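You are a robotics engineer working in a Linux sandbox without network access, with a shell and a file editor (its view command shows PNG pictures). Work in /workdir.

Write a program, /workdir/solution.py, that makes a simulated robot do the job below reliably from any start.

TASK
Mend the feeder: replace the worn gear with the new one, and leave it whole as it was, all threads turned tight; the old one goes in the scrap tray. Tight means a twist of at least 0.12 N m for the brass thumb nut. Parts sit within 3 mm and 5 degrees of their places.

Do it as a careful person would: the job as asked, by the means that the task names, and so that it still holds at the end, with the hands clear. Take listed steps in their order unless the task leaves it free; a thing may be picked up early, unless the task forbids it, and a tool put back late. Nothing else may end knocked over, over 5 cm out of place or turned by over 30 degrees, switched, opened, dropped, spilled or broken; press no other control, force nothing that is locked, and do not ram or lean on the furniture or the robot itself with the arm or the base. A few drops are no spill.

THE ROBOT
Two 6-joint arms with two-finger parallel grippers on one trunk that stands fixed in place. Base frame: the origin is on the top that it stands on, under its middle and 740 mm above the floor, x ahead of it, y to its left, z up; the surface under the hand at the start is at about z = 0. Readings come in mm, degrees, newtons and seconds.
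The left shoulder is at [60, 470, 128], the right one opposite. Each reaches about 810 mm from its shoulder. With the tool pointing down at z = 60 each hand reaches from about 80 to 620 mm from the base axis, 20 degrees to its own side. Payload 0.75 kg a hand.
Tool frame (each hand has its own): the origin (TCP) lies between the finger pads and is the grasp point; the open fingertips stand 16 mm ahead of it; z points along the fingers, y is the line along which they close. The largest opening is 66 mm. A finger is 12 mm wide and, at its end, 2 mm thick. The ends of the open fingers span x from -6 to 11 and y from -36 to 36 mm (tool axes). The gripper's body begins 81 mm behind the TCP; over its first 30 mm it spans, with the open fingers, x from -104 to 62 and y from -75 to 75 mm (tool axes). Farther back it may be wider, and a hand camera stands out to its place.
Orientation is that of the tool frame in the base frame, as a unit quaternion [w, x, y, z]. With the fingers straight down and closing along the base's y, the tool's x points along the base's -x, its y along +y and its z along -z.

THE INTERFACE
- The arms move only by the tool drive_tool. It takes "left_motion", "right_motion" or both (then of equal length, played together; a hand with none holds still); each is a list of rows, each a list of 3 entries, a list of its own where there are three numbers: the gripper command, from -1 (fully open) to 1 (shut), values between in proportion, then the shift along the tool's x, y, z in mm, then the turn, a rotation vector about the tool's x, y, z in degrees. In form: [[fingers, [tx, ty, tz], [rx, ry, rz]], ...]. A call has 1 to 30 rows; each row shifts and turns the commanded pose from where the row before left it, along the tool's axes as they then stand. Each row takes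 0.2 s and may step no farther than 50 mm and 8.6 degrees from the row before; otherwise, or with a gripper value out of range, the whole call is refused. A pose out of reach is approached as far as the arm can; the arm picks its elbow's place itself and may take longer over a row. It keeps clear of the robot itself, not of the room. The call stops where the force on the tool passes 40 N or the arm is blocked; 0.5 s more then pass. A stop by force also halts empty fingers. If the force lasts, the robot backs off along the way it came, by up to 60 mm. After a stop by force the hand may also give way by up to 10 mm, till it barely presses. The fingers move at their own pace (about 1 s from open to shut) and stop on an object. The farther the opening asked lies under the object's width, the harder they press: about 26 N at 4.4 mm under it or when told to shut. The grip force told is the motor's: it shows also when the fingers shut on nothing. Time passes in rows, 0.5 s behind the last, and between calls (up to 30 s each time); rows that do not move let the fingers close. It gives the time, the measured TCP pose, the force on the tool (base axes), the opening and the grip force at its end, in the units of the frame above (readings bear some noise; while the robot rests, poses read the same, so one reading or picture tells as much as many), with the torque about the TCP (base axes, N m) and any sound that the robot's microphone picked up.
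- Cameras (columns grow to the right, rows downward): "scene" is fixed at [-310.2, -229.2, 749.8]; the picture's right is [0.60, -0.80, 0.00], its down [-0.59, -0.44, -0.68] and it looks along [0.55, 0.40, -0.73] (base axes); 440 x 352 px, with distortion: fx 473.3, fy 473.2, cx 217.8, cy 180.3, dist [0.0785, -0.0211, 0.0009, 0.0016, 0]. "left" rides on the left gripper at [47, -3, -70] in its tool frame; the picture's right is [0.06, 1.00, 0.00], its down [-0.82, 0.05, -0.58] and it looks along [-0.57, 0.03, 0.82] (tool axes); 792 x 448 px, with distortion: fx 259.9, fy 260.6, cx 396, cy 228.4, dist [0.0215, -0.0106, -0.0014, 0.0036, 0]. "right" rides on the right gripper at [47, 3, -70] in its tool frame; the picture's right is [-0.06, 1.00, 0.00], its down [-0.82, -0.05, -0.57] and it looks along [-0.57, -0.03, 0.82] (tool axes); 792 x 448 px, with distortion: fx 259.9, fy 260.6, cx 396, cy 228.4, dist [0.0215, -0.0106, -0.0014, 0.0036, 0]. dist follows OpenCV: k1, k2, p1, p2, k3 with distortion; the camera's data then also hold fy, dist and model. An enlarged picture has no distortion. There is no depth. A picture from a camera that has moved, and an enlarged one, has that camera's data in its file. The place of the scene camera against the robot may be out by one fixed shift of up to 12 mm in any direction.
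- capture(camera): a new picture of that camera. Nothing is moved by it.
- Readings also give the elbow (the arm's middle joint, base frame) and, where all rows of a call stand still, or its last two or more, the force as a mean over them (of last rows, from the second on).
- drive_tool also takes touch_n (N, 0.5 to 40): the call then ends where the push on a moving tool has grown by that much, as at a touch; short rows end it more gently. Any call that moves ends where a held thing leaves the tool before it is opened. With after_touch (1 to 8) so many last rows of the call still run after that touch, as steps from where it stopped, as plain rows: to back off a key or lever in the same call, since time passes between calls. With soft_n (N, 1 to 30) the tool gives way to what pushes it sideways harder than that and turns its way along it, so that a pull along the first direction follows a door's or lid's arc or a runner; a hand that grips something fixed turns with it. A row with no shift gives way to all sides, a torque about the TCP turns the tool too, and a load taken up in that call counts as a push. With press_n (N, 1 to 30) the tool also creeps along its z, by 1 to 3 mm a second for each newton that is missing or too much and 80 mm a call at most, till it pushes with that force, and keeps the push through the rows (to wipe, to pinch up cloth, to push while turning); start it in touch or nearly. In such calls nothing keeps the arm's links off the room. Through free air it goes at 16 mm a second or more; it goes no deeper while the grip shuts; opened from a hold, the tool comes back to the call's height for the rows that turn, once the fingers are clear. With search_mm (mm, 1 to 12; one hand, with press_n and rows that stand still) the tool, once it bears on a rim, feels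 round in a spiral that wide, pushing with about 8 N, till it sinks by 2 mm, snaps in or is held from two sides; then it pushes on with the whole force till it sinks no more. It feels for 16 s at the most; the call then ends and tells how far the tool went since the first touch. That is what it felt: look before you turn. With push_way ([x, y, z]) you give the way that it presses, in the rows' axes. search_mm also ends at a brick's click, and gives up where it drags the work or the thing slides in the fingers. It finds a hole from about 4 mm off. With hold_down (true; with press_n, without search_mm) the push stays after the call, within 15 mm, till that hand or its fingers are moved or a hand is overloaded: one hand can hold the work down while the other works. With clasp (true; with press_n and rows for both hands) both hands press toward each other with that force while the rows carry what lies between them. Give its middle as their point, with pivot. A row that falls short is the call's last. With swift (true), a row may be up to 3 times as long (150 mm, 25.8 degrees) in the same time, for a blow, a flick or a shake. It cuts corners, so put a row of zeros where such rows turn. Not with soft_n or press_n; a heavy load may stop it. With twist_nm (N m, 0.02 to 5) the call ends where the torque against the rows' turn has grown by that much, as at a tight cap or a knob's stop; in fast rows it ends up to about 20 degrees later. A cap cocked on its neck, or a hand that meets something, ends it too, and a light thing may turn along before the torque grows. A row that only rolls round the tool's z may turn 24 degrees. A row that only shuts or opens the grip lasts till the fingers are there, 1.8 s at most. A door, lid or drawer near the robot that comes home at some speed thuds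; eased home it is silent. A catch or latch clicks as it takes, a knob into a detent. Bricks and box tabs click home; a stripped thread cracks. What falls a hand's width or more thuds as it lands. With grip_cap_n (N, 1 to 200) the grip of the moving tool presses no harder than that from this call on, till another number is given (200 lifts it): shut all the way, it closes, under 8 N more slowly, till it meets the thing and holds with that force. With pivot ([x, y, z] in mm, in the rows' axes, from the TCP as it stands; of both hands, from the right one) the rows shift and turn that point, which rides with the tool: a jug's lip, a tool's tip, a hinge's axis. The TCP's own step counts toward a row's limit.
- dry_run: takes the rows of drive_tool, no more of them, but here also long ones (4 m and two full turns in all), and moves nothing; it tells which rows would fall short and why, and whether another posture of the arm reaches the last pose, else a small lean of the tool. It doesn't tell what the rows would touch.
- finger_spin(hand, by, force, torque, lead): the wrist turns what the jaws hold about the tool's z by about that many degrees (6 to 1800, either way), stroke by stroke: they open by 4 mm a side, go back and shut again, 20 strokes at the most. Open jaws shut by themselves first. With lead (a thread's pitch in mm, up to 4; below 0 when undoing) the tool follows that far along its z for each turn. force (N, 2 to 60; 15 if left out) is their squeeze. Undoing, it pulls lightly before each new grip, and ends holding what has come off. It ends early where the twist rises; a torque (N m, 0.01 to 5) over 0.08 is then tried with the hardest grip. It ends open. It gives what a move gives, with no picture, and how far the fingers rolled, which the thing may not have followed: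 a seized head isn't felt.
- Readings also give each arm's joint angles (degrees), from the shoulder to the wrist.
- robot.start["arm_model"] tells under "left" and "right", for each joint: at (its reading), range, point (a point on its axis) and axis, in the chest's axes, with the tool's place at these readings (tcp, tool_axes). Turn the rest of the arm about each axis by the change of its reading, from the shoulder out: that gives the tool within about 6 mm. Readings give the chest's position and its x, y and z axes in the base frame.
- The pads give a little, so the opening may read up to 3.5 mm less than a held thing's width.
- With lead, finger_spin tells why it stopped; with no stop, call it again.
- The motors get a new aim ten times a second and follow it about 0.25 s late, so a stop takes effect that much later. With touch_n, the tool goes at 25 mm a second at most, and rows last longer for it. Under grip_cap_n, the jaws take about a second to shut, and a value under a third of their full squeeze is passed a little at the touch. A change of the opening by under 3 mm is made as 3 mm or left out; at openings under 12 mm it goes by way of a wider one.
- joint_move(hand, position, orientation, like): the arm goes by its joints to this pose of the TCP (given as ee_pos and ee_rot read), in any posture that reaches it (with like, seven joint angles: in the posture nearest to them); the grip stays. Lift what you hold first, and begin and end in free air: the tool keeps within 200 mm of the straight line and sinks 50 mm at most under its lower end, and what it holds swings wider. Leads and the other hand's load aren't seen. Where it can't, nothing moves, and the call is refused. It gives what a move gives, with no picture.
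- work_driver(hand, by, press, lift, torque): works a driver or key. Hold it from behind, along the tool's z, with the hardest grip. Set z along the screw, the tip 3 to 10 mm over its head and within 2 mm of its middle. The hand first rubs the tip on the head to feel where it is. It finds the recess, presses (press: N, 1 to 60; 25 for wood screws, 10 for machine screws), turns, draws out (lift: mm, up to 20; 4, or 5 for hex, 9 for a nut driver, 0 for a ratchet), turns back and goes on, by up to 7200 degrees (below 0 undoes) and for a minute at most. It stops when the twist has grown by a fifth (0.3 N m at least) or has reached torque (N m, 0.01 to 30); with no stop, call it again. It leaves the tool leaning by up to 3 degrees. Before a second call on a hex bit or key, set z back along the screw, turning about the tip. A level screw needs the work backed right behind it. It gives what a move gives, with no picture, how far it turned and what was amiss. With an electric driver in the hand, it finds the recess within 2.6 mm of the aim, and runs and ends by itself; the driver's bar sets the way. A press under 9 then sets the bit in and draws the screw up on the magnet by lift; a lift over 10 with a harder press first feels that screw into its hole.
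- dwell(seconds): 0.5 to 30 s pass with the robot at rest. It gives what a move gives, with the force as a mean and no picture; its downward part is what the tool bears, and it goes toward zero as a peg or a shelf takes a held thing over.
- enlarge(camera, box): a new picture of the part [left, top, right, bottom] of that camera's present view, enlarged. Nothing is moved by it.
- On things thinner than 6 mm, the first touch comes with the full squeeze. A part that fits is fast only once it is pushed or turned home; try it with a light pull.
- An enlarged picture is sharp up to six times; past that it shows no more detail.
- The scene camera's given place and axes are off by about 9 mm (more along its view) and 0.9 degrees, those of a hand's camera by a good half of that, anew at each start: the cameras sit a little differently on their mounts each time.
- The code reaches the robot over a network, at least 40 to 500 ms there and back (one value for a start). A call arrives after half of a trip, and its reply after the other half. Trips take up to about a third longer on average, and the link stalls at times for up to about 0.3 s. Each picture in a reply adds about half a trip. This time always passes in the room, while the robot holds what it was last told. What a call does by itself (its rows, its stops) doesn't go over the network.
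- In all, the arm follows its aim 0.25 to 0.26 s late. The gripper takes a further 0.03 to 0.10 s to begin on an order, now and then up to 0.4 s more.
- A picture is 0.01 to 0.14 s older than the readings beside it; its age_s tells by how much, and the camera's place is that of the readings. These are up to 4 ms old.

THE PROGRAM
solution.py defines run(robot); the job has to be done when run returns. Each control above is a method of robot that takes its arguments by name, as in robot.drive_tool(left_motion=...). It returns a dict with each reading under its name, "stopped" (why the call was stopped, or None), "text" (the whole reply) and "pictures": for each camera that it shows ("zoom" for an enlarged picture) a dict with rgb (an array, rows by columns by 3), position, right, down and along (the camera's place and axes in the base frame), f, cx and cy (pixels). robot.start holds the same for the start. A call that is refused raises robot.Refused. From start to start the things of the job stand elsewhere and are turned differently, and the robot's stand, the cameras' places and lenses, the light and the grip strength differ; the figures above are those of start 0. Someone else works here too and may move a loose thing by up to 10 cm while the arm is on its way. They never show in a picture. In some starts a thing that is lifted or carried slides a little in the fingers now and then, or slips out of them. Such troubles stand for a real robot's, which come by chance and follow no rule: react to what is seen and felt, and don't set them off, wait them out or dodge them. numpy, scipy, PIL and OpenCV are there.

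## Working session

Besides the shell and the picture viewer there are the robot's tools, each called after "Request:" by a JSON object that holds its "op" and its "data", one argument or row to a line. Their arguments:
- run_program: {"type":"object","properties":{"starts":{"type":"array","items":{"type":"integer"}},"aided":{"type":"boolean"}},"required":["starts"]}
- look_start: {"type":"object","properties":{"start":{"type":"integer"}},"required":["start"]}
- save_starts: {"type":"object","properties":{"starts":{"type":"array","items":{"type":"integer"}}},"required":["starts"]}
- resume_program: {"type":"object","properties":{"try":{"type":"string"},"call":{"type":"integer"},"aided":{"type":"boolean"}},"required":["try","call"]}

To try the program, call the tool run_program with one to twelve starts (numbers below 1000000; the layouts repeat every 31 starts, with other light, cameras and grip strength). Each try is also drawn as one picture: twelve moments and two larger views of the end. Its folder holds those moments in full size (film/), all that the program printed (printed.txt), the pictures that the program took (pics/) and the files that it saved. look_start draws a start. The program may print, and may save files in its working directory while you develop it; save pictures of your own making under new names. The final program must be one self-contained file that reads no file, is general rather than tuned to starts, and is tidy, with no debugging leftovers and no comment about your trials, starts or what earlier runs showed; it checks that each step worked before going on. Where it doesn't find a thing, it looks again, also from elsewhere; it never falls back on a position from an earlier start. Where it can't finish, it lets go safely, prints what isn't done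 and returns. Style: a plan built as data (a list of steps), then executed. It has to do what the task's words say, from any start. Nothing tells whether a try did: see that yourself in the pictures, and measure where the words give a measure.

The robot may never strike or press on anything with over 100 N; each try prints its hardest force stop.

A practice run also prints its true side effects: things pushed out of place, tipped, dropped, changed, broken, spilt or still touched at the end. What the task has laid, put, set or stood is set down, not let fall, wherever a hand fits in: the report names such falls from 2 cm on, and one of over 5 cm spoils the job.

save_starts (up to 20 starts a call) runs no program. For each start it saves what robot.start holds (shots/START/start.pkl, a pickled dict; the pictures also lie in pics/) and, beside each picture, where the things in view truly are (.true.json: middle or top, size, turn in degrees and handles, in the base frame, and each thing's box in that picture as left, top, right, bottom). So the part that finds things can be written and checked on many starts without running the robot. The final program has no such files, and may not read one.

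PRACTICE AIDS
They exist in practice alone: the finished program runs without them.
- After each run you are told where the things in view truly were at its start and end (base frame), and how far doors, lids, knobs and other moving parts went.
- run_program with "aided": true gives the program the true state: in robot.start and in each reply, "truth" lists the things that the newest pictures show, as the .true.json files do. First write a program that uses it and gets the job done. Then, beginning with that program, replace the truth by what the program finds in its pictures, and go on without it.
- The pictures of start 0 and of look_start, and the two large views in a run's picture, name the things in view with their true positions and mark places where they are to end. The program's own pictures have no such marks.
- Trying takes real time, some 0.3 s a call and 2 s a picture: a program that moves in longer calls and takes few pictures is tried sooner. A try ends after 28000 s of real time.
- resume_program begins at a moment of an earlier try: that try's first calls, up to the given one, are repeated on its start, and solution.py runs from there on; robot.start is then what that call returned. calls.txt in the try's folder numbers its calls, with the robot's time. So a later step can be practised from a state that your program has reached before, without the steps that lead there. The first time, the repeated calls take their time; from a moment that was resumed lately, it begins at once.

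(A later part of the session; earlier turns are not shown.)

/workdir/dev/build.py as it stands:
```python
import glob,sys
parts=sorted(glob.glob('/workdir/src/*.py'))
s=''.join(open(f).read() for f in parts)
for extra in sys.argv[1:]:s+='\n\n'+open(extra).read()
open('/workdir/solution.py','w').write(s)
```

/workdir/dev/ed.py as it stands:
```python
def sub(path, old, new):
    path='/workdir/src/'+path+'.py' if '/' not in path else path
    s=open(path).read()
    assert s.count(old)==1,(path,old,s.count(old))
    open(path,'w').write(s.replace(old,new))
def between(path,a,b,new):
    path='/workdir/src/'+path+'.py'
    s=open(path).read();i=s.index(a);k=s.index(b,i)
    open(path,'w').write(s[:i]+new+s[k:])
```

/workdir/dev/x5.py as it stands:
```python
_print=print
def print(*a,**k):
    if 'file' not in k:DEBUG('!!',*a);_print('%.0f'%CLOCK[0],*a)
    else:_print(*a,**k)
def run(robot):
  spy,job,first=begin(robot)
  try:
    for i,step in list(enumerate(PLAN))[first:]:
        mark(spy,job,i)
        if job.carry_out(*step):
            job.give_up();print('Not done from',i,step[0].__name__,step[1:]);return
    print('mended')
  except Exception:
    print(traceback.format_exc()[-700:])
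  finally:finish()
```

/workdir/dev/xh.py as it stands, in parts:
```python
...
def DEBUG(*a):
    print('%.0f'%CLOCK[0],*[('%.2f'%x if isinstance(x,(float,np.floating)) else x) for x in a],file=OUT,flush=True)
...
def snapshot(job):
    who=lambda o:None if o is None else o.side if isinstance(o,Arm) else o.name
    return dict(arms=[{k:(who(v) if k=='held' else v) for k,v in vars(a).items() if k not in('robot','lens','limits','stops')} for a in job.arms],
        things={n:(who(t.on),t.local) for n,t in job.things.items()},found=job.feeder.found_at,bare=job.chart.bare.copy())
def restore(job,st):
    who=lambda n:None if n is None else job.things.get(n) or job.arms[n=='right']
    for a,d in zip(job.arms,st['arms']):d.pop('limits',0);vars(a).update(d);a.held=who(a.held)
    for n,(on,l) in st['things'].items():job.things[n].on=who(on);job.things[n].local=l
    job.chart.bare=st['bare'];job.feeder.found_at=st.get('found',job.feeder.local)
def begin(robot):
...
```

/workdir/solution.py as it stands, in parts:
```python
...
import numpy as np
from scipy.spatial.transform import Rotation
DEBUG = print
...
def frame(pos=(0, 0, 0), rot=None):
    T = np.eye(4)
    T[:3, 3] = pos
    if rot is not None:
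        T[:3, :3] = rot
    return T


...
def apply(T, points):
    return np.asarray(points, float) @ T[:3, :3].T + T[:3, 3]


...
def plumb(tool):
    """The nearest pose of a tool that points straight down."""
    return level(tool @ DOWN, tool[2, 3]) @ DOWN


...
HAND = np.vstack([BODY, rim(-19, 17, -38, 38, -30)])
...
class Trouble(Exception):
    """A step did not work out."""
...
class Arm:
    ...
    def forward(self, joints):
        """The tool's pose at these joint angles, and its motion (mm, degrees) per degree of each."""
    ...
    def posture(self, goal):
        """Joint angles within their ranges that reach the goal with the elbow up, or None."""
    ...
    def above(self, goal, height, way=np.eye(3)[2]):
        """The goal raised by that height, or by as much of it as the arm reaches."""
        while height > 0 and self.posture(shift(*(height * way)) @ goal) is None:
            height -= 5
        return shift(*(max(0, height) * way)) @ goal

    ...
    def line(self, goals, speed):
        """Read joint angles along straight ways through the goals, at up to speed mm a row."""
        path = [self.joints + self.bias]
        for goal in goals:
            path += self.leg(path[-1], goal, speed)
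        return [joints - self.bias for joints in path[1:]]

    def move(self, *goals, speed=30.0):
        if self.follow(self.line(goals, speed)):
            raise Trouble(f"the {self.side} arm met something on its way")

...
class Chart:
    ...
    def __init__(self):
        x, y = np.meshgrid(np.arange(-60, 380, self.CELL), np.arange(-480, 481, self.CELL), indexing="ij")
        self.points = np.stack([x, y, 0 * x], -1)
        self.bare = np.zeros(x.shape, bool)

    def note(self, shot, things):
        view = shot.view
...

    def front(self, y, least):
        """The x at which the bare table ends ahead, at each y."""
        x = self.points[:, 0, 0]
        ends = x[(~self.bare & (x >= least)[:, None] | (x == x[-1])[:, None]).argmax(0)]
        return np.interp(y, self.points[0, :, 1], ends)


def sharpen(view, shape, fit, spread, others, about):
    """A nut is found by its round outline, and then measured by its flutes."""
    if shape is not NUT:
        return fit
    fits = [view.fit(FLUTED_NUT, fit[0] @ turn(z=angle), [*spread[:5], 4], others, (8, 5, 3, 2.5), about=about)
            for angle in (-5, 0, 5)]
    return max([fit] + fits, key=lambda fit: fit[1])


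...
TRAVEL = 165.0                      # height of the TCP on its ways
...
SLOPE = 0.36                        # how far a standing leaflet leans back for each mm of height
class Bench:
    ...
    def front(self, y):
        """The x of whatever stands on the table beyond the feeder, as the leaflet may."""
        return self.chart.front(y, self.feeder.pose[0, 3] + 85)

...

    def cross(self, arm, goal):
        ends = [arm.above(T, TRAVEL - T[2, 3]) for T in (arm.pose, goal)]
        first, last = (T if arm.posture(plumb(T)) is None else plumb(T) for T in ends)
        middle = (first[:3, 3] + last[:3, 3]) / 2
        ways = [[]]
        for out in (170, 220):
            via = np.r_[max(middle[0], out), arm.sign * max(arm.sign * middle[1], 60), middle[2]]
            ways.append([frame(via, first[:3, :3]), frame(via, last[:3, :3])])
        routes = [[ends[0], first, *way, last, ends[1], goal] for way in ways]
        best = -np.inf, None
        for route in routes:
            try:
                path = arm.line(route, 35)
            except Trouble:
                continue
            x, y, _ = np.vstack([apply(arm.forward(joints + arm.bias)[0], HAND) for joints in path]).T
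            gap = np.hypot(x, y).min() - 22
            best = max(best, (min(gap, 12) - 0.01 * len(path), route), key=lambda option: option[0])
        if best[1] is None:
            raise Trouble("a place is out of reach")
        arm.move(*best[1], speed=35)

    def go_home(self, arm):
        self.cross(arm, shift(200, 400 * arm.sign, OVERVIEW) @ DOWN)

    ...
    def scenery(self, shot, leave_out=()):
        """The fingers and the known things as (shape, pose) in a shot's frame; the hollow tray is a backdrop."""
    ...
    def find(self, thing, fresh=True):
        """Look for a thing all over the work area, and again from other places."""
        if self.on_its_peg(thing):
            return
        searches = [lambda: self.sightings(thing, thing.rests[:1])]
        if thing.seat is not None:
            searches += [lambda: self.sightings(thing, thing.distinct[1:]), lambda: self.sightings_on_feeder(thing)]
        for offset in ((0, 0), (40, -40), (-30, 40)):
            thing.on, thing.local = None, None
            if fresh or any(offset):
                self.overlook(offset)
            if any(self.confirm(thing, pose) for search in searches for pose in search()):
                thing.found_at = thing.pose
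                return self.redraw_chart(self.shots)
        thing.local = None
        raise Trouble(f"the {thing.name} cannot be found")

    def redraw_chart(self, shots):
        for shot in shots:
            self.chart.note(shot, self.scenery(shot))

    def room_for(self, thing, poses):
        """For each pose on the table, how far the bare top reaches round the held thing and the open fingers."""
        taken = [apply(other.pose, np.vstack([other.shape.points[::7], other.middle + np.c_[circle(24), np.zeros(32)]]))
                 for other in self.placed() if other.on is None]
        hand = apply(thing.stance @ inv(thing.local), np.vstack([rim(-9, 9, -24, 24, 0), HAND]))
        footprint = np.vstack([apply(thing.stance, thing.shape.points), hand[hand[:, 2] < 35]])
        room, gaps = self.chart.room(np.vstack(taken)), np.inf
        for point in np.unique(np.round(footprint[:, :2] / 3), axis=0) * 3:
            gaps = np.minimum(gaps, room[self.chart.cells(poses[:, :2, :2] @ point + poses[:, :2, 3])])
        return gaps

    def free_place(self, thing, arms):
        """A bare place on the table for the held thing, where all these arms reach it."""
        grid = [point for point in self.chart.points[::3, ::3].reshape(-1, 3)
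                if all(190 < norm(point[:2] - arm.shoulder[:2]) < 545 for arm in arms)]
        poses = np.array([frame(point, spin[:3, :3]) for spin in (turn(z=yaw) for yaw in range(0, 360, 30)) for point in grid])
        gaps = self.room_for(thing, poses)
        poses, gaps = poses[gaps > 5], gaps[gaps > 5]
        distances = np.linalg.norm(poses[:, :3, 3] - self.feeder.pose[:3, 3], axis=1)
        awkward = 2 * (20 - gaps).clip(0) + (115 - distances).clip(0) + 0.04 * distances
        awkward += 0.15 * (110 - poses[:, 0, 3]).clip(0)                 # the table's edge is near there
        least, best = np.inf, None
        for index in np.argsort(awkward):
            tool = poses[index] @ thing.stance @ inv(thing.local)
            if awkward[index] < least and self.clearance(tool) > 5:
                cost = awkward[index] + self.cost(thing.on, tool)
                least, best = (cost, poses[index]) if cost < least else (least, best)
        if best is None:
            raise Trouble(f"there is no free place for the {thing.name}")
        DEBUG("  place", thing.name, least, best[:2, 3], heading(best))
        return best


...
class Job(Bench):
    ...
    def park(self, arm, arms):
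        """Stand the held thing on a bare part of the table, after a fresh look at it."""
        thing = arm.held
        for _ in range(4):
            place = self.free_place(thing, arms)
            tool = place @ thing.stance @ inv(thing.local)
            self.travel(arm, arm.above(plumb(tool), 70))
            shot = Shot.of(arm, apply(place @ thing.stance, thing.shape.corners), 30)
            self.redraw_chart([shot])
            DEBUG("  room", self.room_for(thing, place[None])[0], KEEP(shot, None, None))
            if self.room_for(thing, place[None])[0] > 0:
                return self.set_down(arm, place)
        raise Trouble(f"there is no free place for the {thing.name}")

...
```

View /workdir/tmp/m.png

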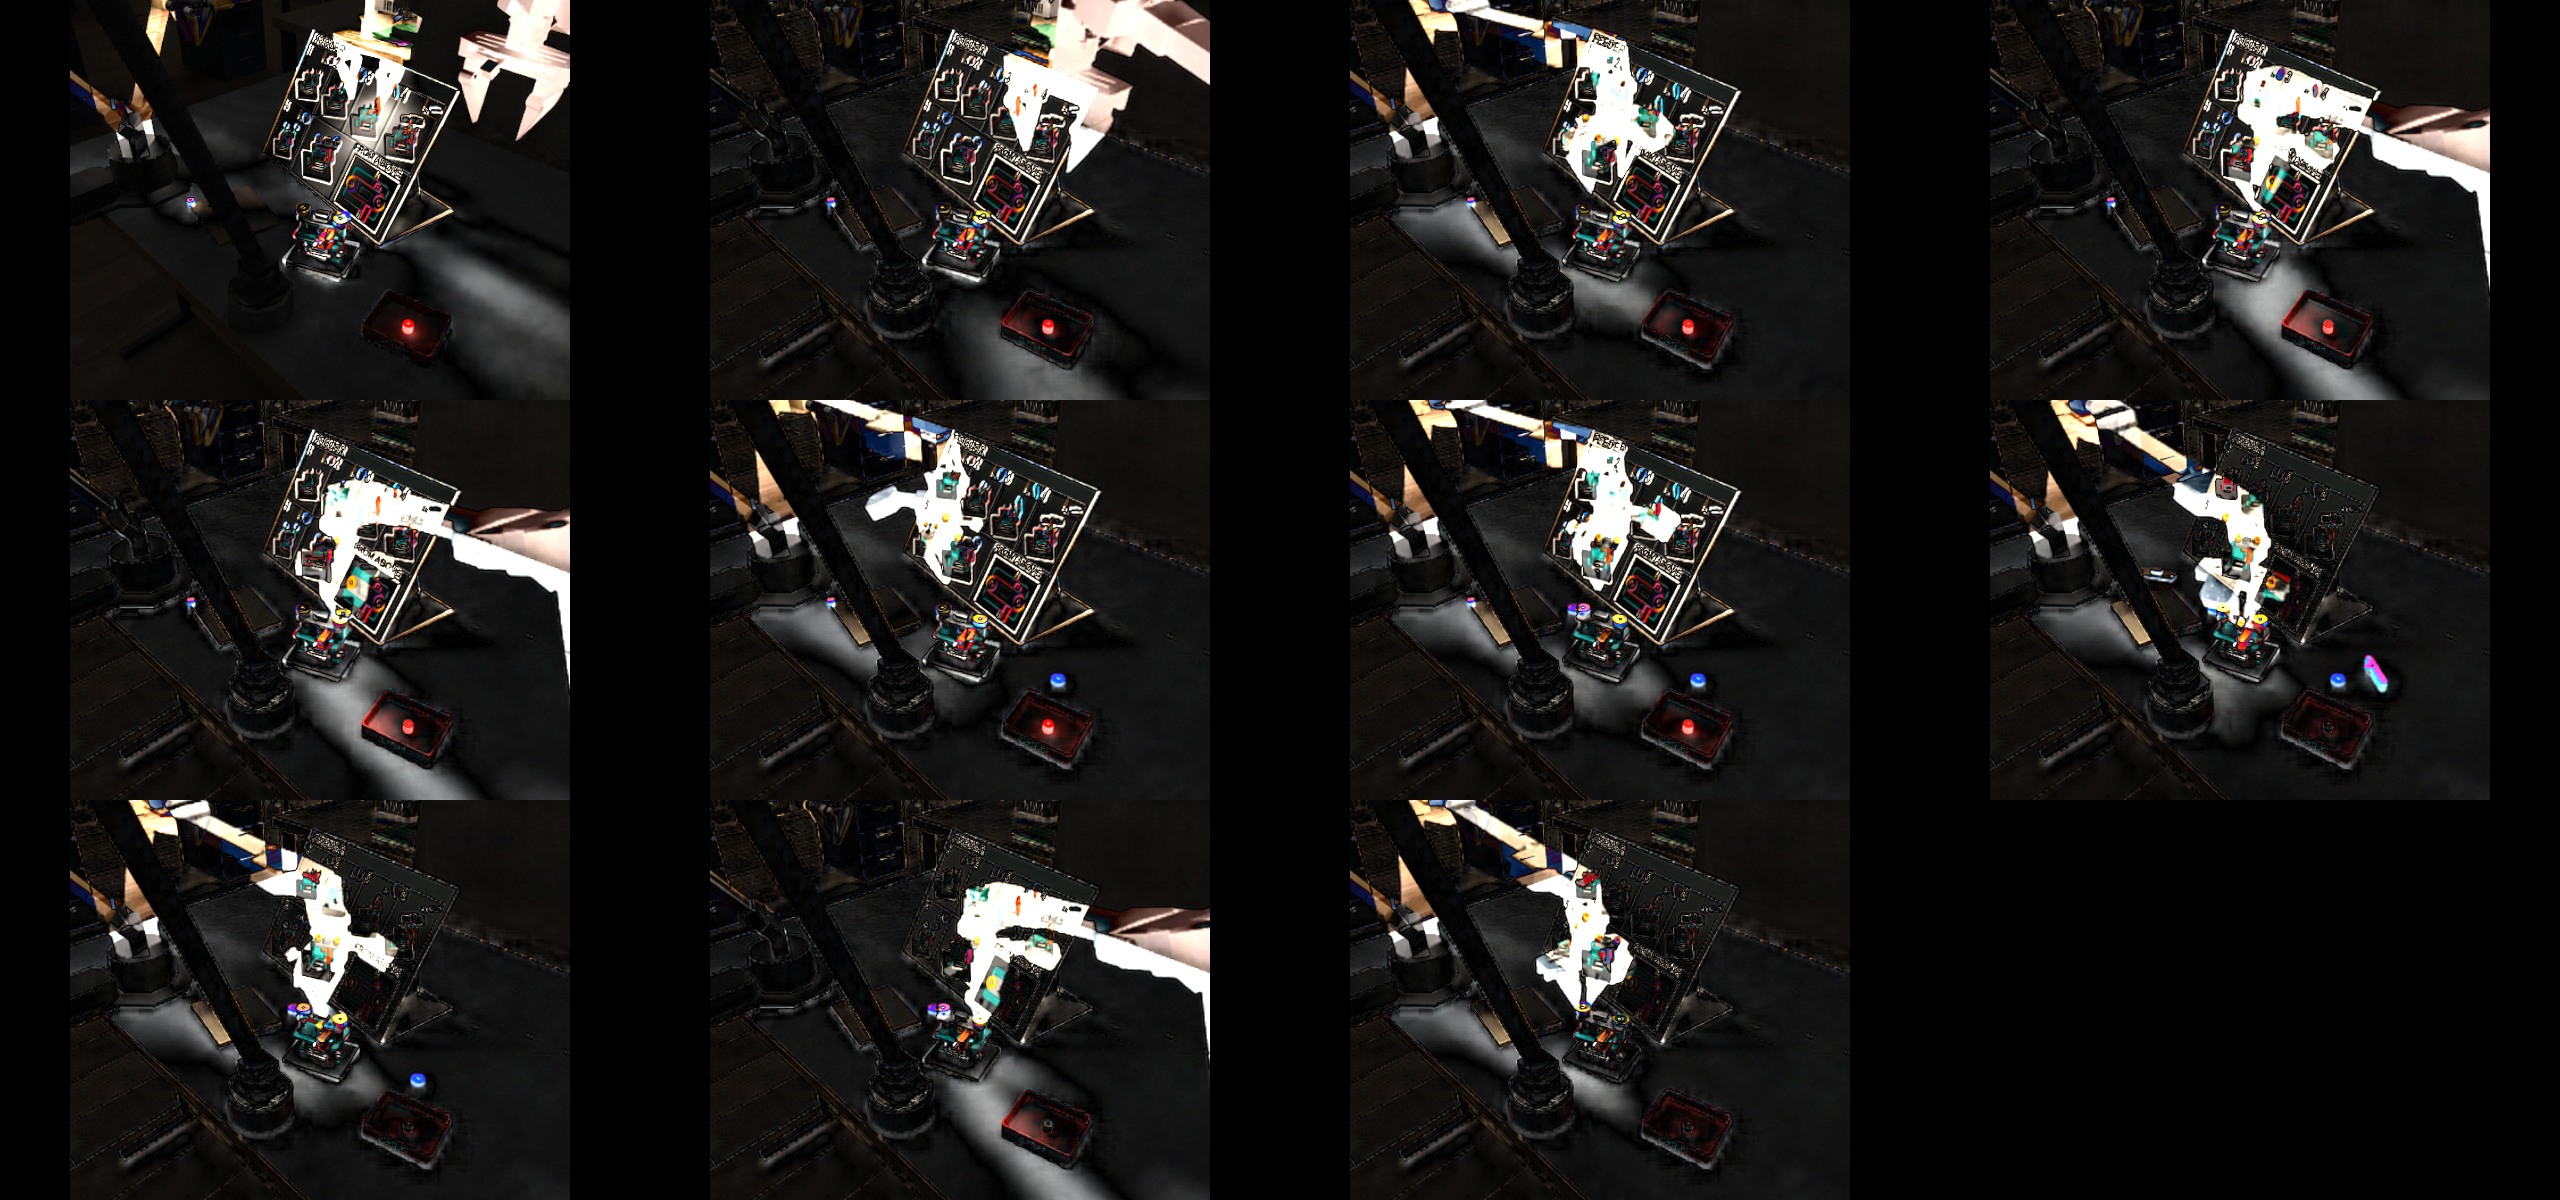

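```bash
cd /workdir; PYTHONPATH=dev python3 - <<'E'
from ed import *
sub('a_geom','''from scipy.spatial''','''from scipy.ndimage import minimum_filter1d
from scipy.spatial''')
sub('e_see','''        self.bare = np.zeros(x.shape, bool)
''','''        self.bare = np.zeros(x.shape, bool)
        self.from_above = self.bare.copy()          # as the last overview left it
''')
between('e_see','    def front(self, y, least):','def sharpen','''    def front(self, y, least):
        """The x at which the bare table ends ahead, within a finger's breadth of each y."""
        x = self.points[:, 0, 0]
        ends = x[(~self.from_above & (x >= least)[:, None] | (x == x[-1])[:, None]).argmax(0)]
        return np.interp(y, self.points[0, :, 1], minimum_filter1d(ends, 11))


''')
between('f_bench','    def redraw_chart(self, shots):','    def room_for','''    def redraw_chart(self):
        for shot in self.shots:
            self.chart.note(shot, self.scenery(shot))
        self.chart.from_above = self.chart.bare.copy()

''')
sub('f_bench','return self.redraw_chart(self.shots)','return self.redraw_chart()')
sub('g_job','''        self.redraw_chart(self.shots)
        self.find(self.tray''','''        self.redraw_chart()
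        self.find(self.tray''')
sub('g_job','''        self.redraw_chart(self.shots)
        raise''','''        self.redraw_chart()
        raise''')
sub('g_job','''self.redraw_chart([shot])''','''self.chart.note(shot, self.scenery(shot))''')
between('f_bench','    def cross(self, arm, goal):','    def go_home','''    def squeeze(self, arm, tool):
        """By how much a hand on its way, with what it holds, comes too near the mast or the leaflet."""
        load = [apply(arm.held.local, arm.held.shape.corners)] if arm.held else []
        x, y, z = apply(tool, np.vstack([HAND, *load])).T
        leaflet = (self.front(y) + SLOPE * z - x).min() if self.found else np.inf
        return 2 * max(0, 34 - np.hypot(x, y).min()) + max(0, 15 - leaflet)

    def cross(self, arm, goal):
        ends = [arm.above(T, TRAVEL - T[2, 3]) for T in (arm.pose, goal)]
        first, last = (T if arm.posture(plumb(T)) is None else plumb(T) for T in ends)
        x, y, z = (first[:3, 3] + last[:3, 3]) / 2
        vias = [(max(x, out), arm.sign * max(arm.sign * y, 60), z) for out in (170, 220)]
        vias += [(170, T[1, 3], z) for T in (first, last)]
        least, best = np.inf, None
        for way in [[]] + [[frame(via, T[:3, :3]) for T in (first, last)] for via in vias]:
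            route = [ends[0], first, *way, last, ends[1], goal]
            try:
                path = arm.line(route, 35)
            except Trouble:
                continue
            squeeze = sum(self.squeeze(arm, arm.forward(joints + arm.bias)[0]) for joints in path)
            if squeeze + 0.1 * len(path) < least:
                least, best = squeeze + 0.1 * len(path), route
            if not squeeze:
                break
        if best is None:
            raise Trouble("a place is out of reach")
        DEBUG("    route", least, len(best), goal[:3, 3]) if least > 8 else 0
        arm.move(*best, speed=35)

''')
sub('f_bench','''        awkward += 0.15 * (110 - poses[:, 0, 3]).clip(0)                 # the table's edge is near there
''','''        awkward += 0.15 * (np.abs(poses[:, 0, 3] - 165) - 55).clip(0)    # away from the table's edge and the leaflet
''')
sub('dev/xh.py','''bare=job.chart.bare.copy())''','''bare=job.chart.bare.copy(),above=job.chart.from_above.copy())''')
sub('dev/xh.py','''job.chart.bare=st['bare'];''','''job.chart.bare=st['bare'];job.chart.from_above=st.get('above',st['bare']).copy();''')
E
grep -n "redraw_chart" src/*.py; python3 dev/build.py dev/xh.py dev/x5.py; python3 -m pyflakes solution.py 2>&1 | head
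```

```text
src/f_bench.py:361:                return self.redraw_chart()
src/f_bench.py:365:    def redraw_chart(self):
src/g_job.py:35:        self.redraw_chart()
src/g_job.py:165:        self.redraw_chart()
python3.13: No module named pyflakes
```

```bash
cd /workdir; for s in 62 66 70; do echo == $s; grep -vE "lower|pull |settle|overview" runs/041_start$s/debug.txt | grep -B3 -A14 "Trouble" | cut -c1-170; done
```

```text
== 62
580 == step 10 fit ('lever',) call 423
580   grip cost 127.27 slant 0.00 rest 0 to 0.00 room 18.68
586   lever 25 0.27 [11.41 20.83 13.78  0.03 -0.   -0.27] at [269.61 383.    14.68] #119
586 !! Trouble: the lever is not to be seen.
614   sighting lever 0.98 [333.36 369.09  -1.12] -90.74 0.55
623   identify lever [  0.98   0.98   0.36   0.36   0.61   0.61   0.71   0.71 146.08 146.08 -58.25 -58.25  24.17  24.17  62.    62.  ] [334.18 368.49   0.35] 0.26 #126
623   lever 3 0.98 [-0.02  0.05 -0.1  -0.09 -0.03 -0.01] at [334.22 368.51   0.36] #127
628   lever 10 0.93 [-0.66  0.42  0.17  0.11  0.04  0.02] at [334.65 369.17   0.53] #128
628   grip cost 204.10 slant 33.00 rest 0 to 0.00 room 17.53
634   lever 25 0.97 [-1.64  0.92 -0.23  0.11  0.06  0.53] at [335.58 370.81   0.3 ] #129
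637   lever 6 0.90 [-0.19  1.2   0.66  0.19  0.13 -0.07] at [336.78 370.99   0.96] #130
647   take lever [ 0.8   1.09 -0.11  0.01 -0.    0.1 ] -1.00
648   opening 11.20
651   place lever 9.57 [228. 132.] 180.00
657   room 0.00 #131
657   place lever 9.53 [180. 168.] 180.00
660   room 0.00 #132
660   place lever 9.57 [228. 132.] 180.00
== 66
474   grip cost 0.06 slant 0.00 rest 0 to False room 36.41
483   new gear 25 1.00 [-4.28  2.56 -0.49 -0.01  0.04  0.09] at [150.13 307.33   0.42] #83
486   new gear 6 0.00 [ 1.96  5.69 -2.46  0.   -0.    0.  ] at [152.05 313.03  -2.06] #84
486 !! Trouble: the new gear is not to be seen.
513   sighting new gear 0.99 [ 92.44 333.51  -2.19] 0.59 0.31
513   sighting new gear 0.72 [357.81 177.27  -1.49] -0.09 0.50
513   sighting new gear 0.72 [361.46  13.35   0.06] 0.07 0.07
513   sighting new gear 0.57 [  66.99 -130.87   -2.35] 0.08 0.53
524   identify new gear [  1.     1.     0.39   0.39 121.68 121.68 -24.86 -24.86] [ 95.11 332.77  -0.06] 0.54 #91
524   new gear 3 1.00 [-0.04  0.01  0.03 -0.22 -0.3  -0.34] at [ 95.07 332.79  -0.04] #92
530   new gear 10 0.81 [-1.34  0.83 -0.21  0.16 -0.06 -0.04] at [ 93.73 333.62  -0.26] #93
530   mark 2.00
530   grip cost 74.36 slant 0.00 rest 0 to False room 80.50
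538   new gear 25 0.99 [ 1.08 -1.37  0.15 -0.46  0.09 -0.11] at [ 94.81 332.26  -0.1 ] #94
540   new gear 6 0.82 [-0.15  0.14  0.09  0.72  0.09  0.16] at [ 94.66 332.4   -0.01] #95
543   take new gear [-0.29  0.5   1.36  0.05 -0.01 -0.02] 2.90
544   opening 15.00
546   in hand new gear 0.92 [-0.19  0.09 -0.4  -0.28 -0.36  0.  ] #96
== 70
769   grip cost 0.59 slant 0.00 rest 0 to False room 26.21
781   first nut 25 0.92 [ 1.02 -0.6   1.25 -0.01  0.17 -0.05] at [181.82 106.26   0.66] #123
785   first nut 6 0.00 [ 0.6   1.76  0.5  -0.    0.   -0.  ] at [183.64 106.63   1.16] #124
785 !! Trouble: the first nut is not to be seen.
819   sighting first nut 0.94 [196.09 202.64  -5.61] 0.01 1.33
819   sighting first nut 0.58 [223.82 -34.45  -0.08] -0.18 0.09
832   identify first nut [  0.91   0.91   0.54   0.54   0.45   0.45 156.36 156.36  17.36  17.36 -11.2  -11.2 ] [192.88 201.23  -1.21] 0.35 #131
832   first nut 3 0.92 [-0.1   0.14  0.53  0.11 -0.01 -1.22] at [192.79 201.37  -0.68] #132
835   first nut 10 0.91 [ 0.2  -0.23  1.15  0.43  0.16  1.64] at [192.99 201.13   0.47] #133
835   mark 0.99
835   grip cost 1.38 slant 0.00 rest 0 to False room 73.08
842   first nut 25 0.92 [ -0.41   0.03  -0.19  -0.19  -0.14 -13.03] at [192.58 201.17   0.28] #134
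846   first nut 6 0.93 [ 0.19  0.13 -0.36 -0.1   0.07  1.88] at [192.77 201.3   -0.09] #135
852   take first nut [-0.44 -0.25  1.27 -0.36 -0.03 -0.22] -0.10
853   opening 23.00
856   in hand first nut 0.91 [-0.27  0.05 -0.01  0.09 -0.23  0.  ] #136
864   feeder 25 0.95 [ 8.95  9.74 -0.37  0.39 -0.35 -0.75] at [155.96 -22.58  -0.37] #137
867   feeder 0 0.95 [-0.44  0.59  1.3  -0.11  0.24 -0.14] at [159.05 -23.2    1.29] #138
```

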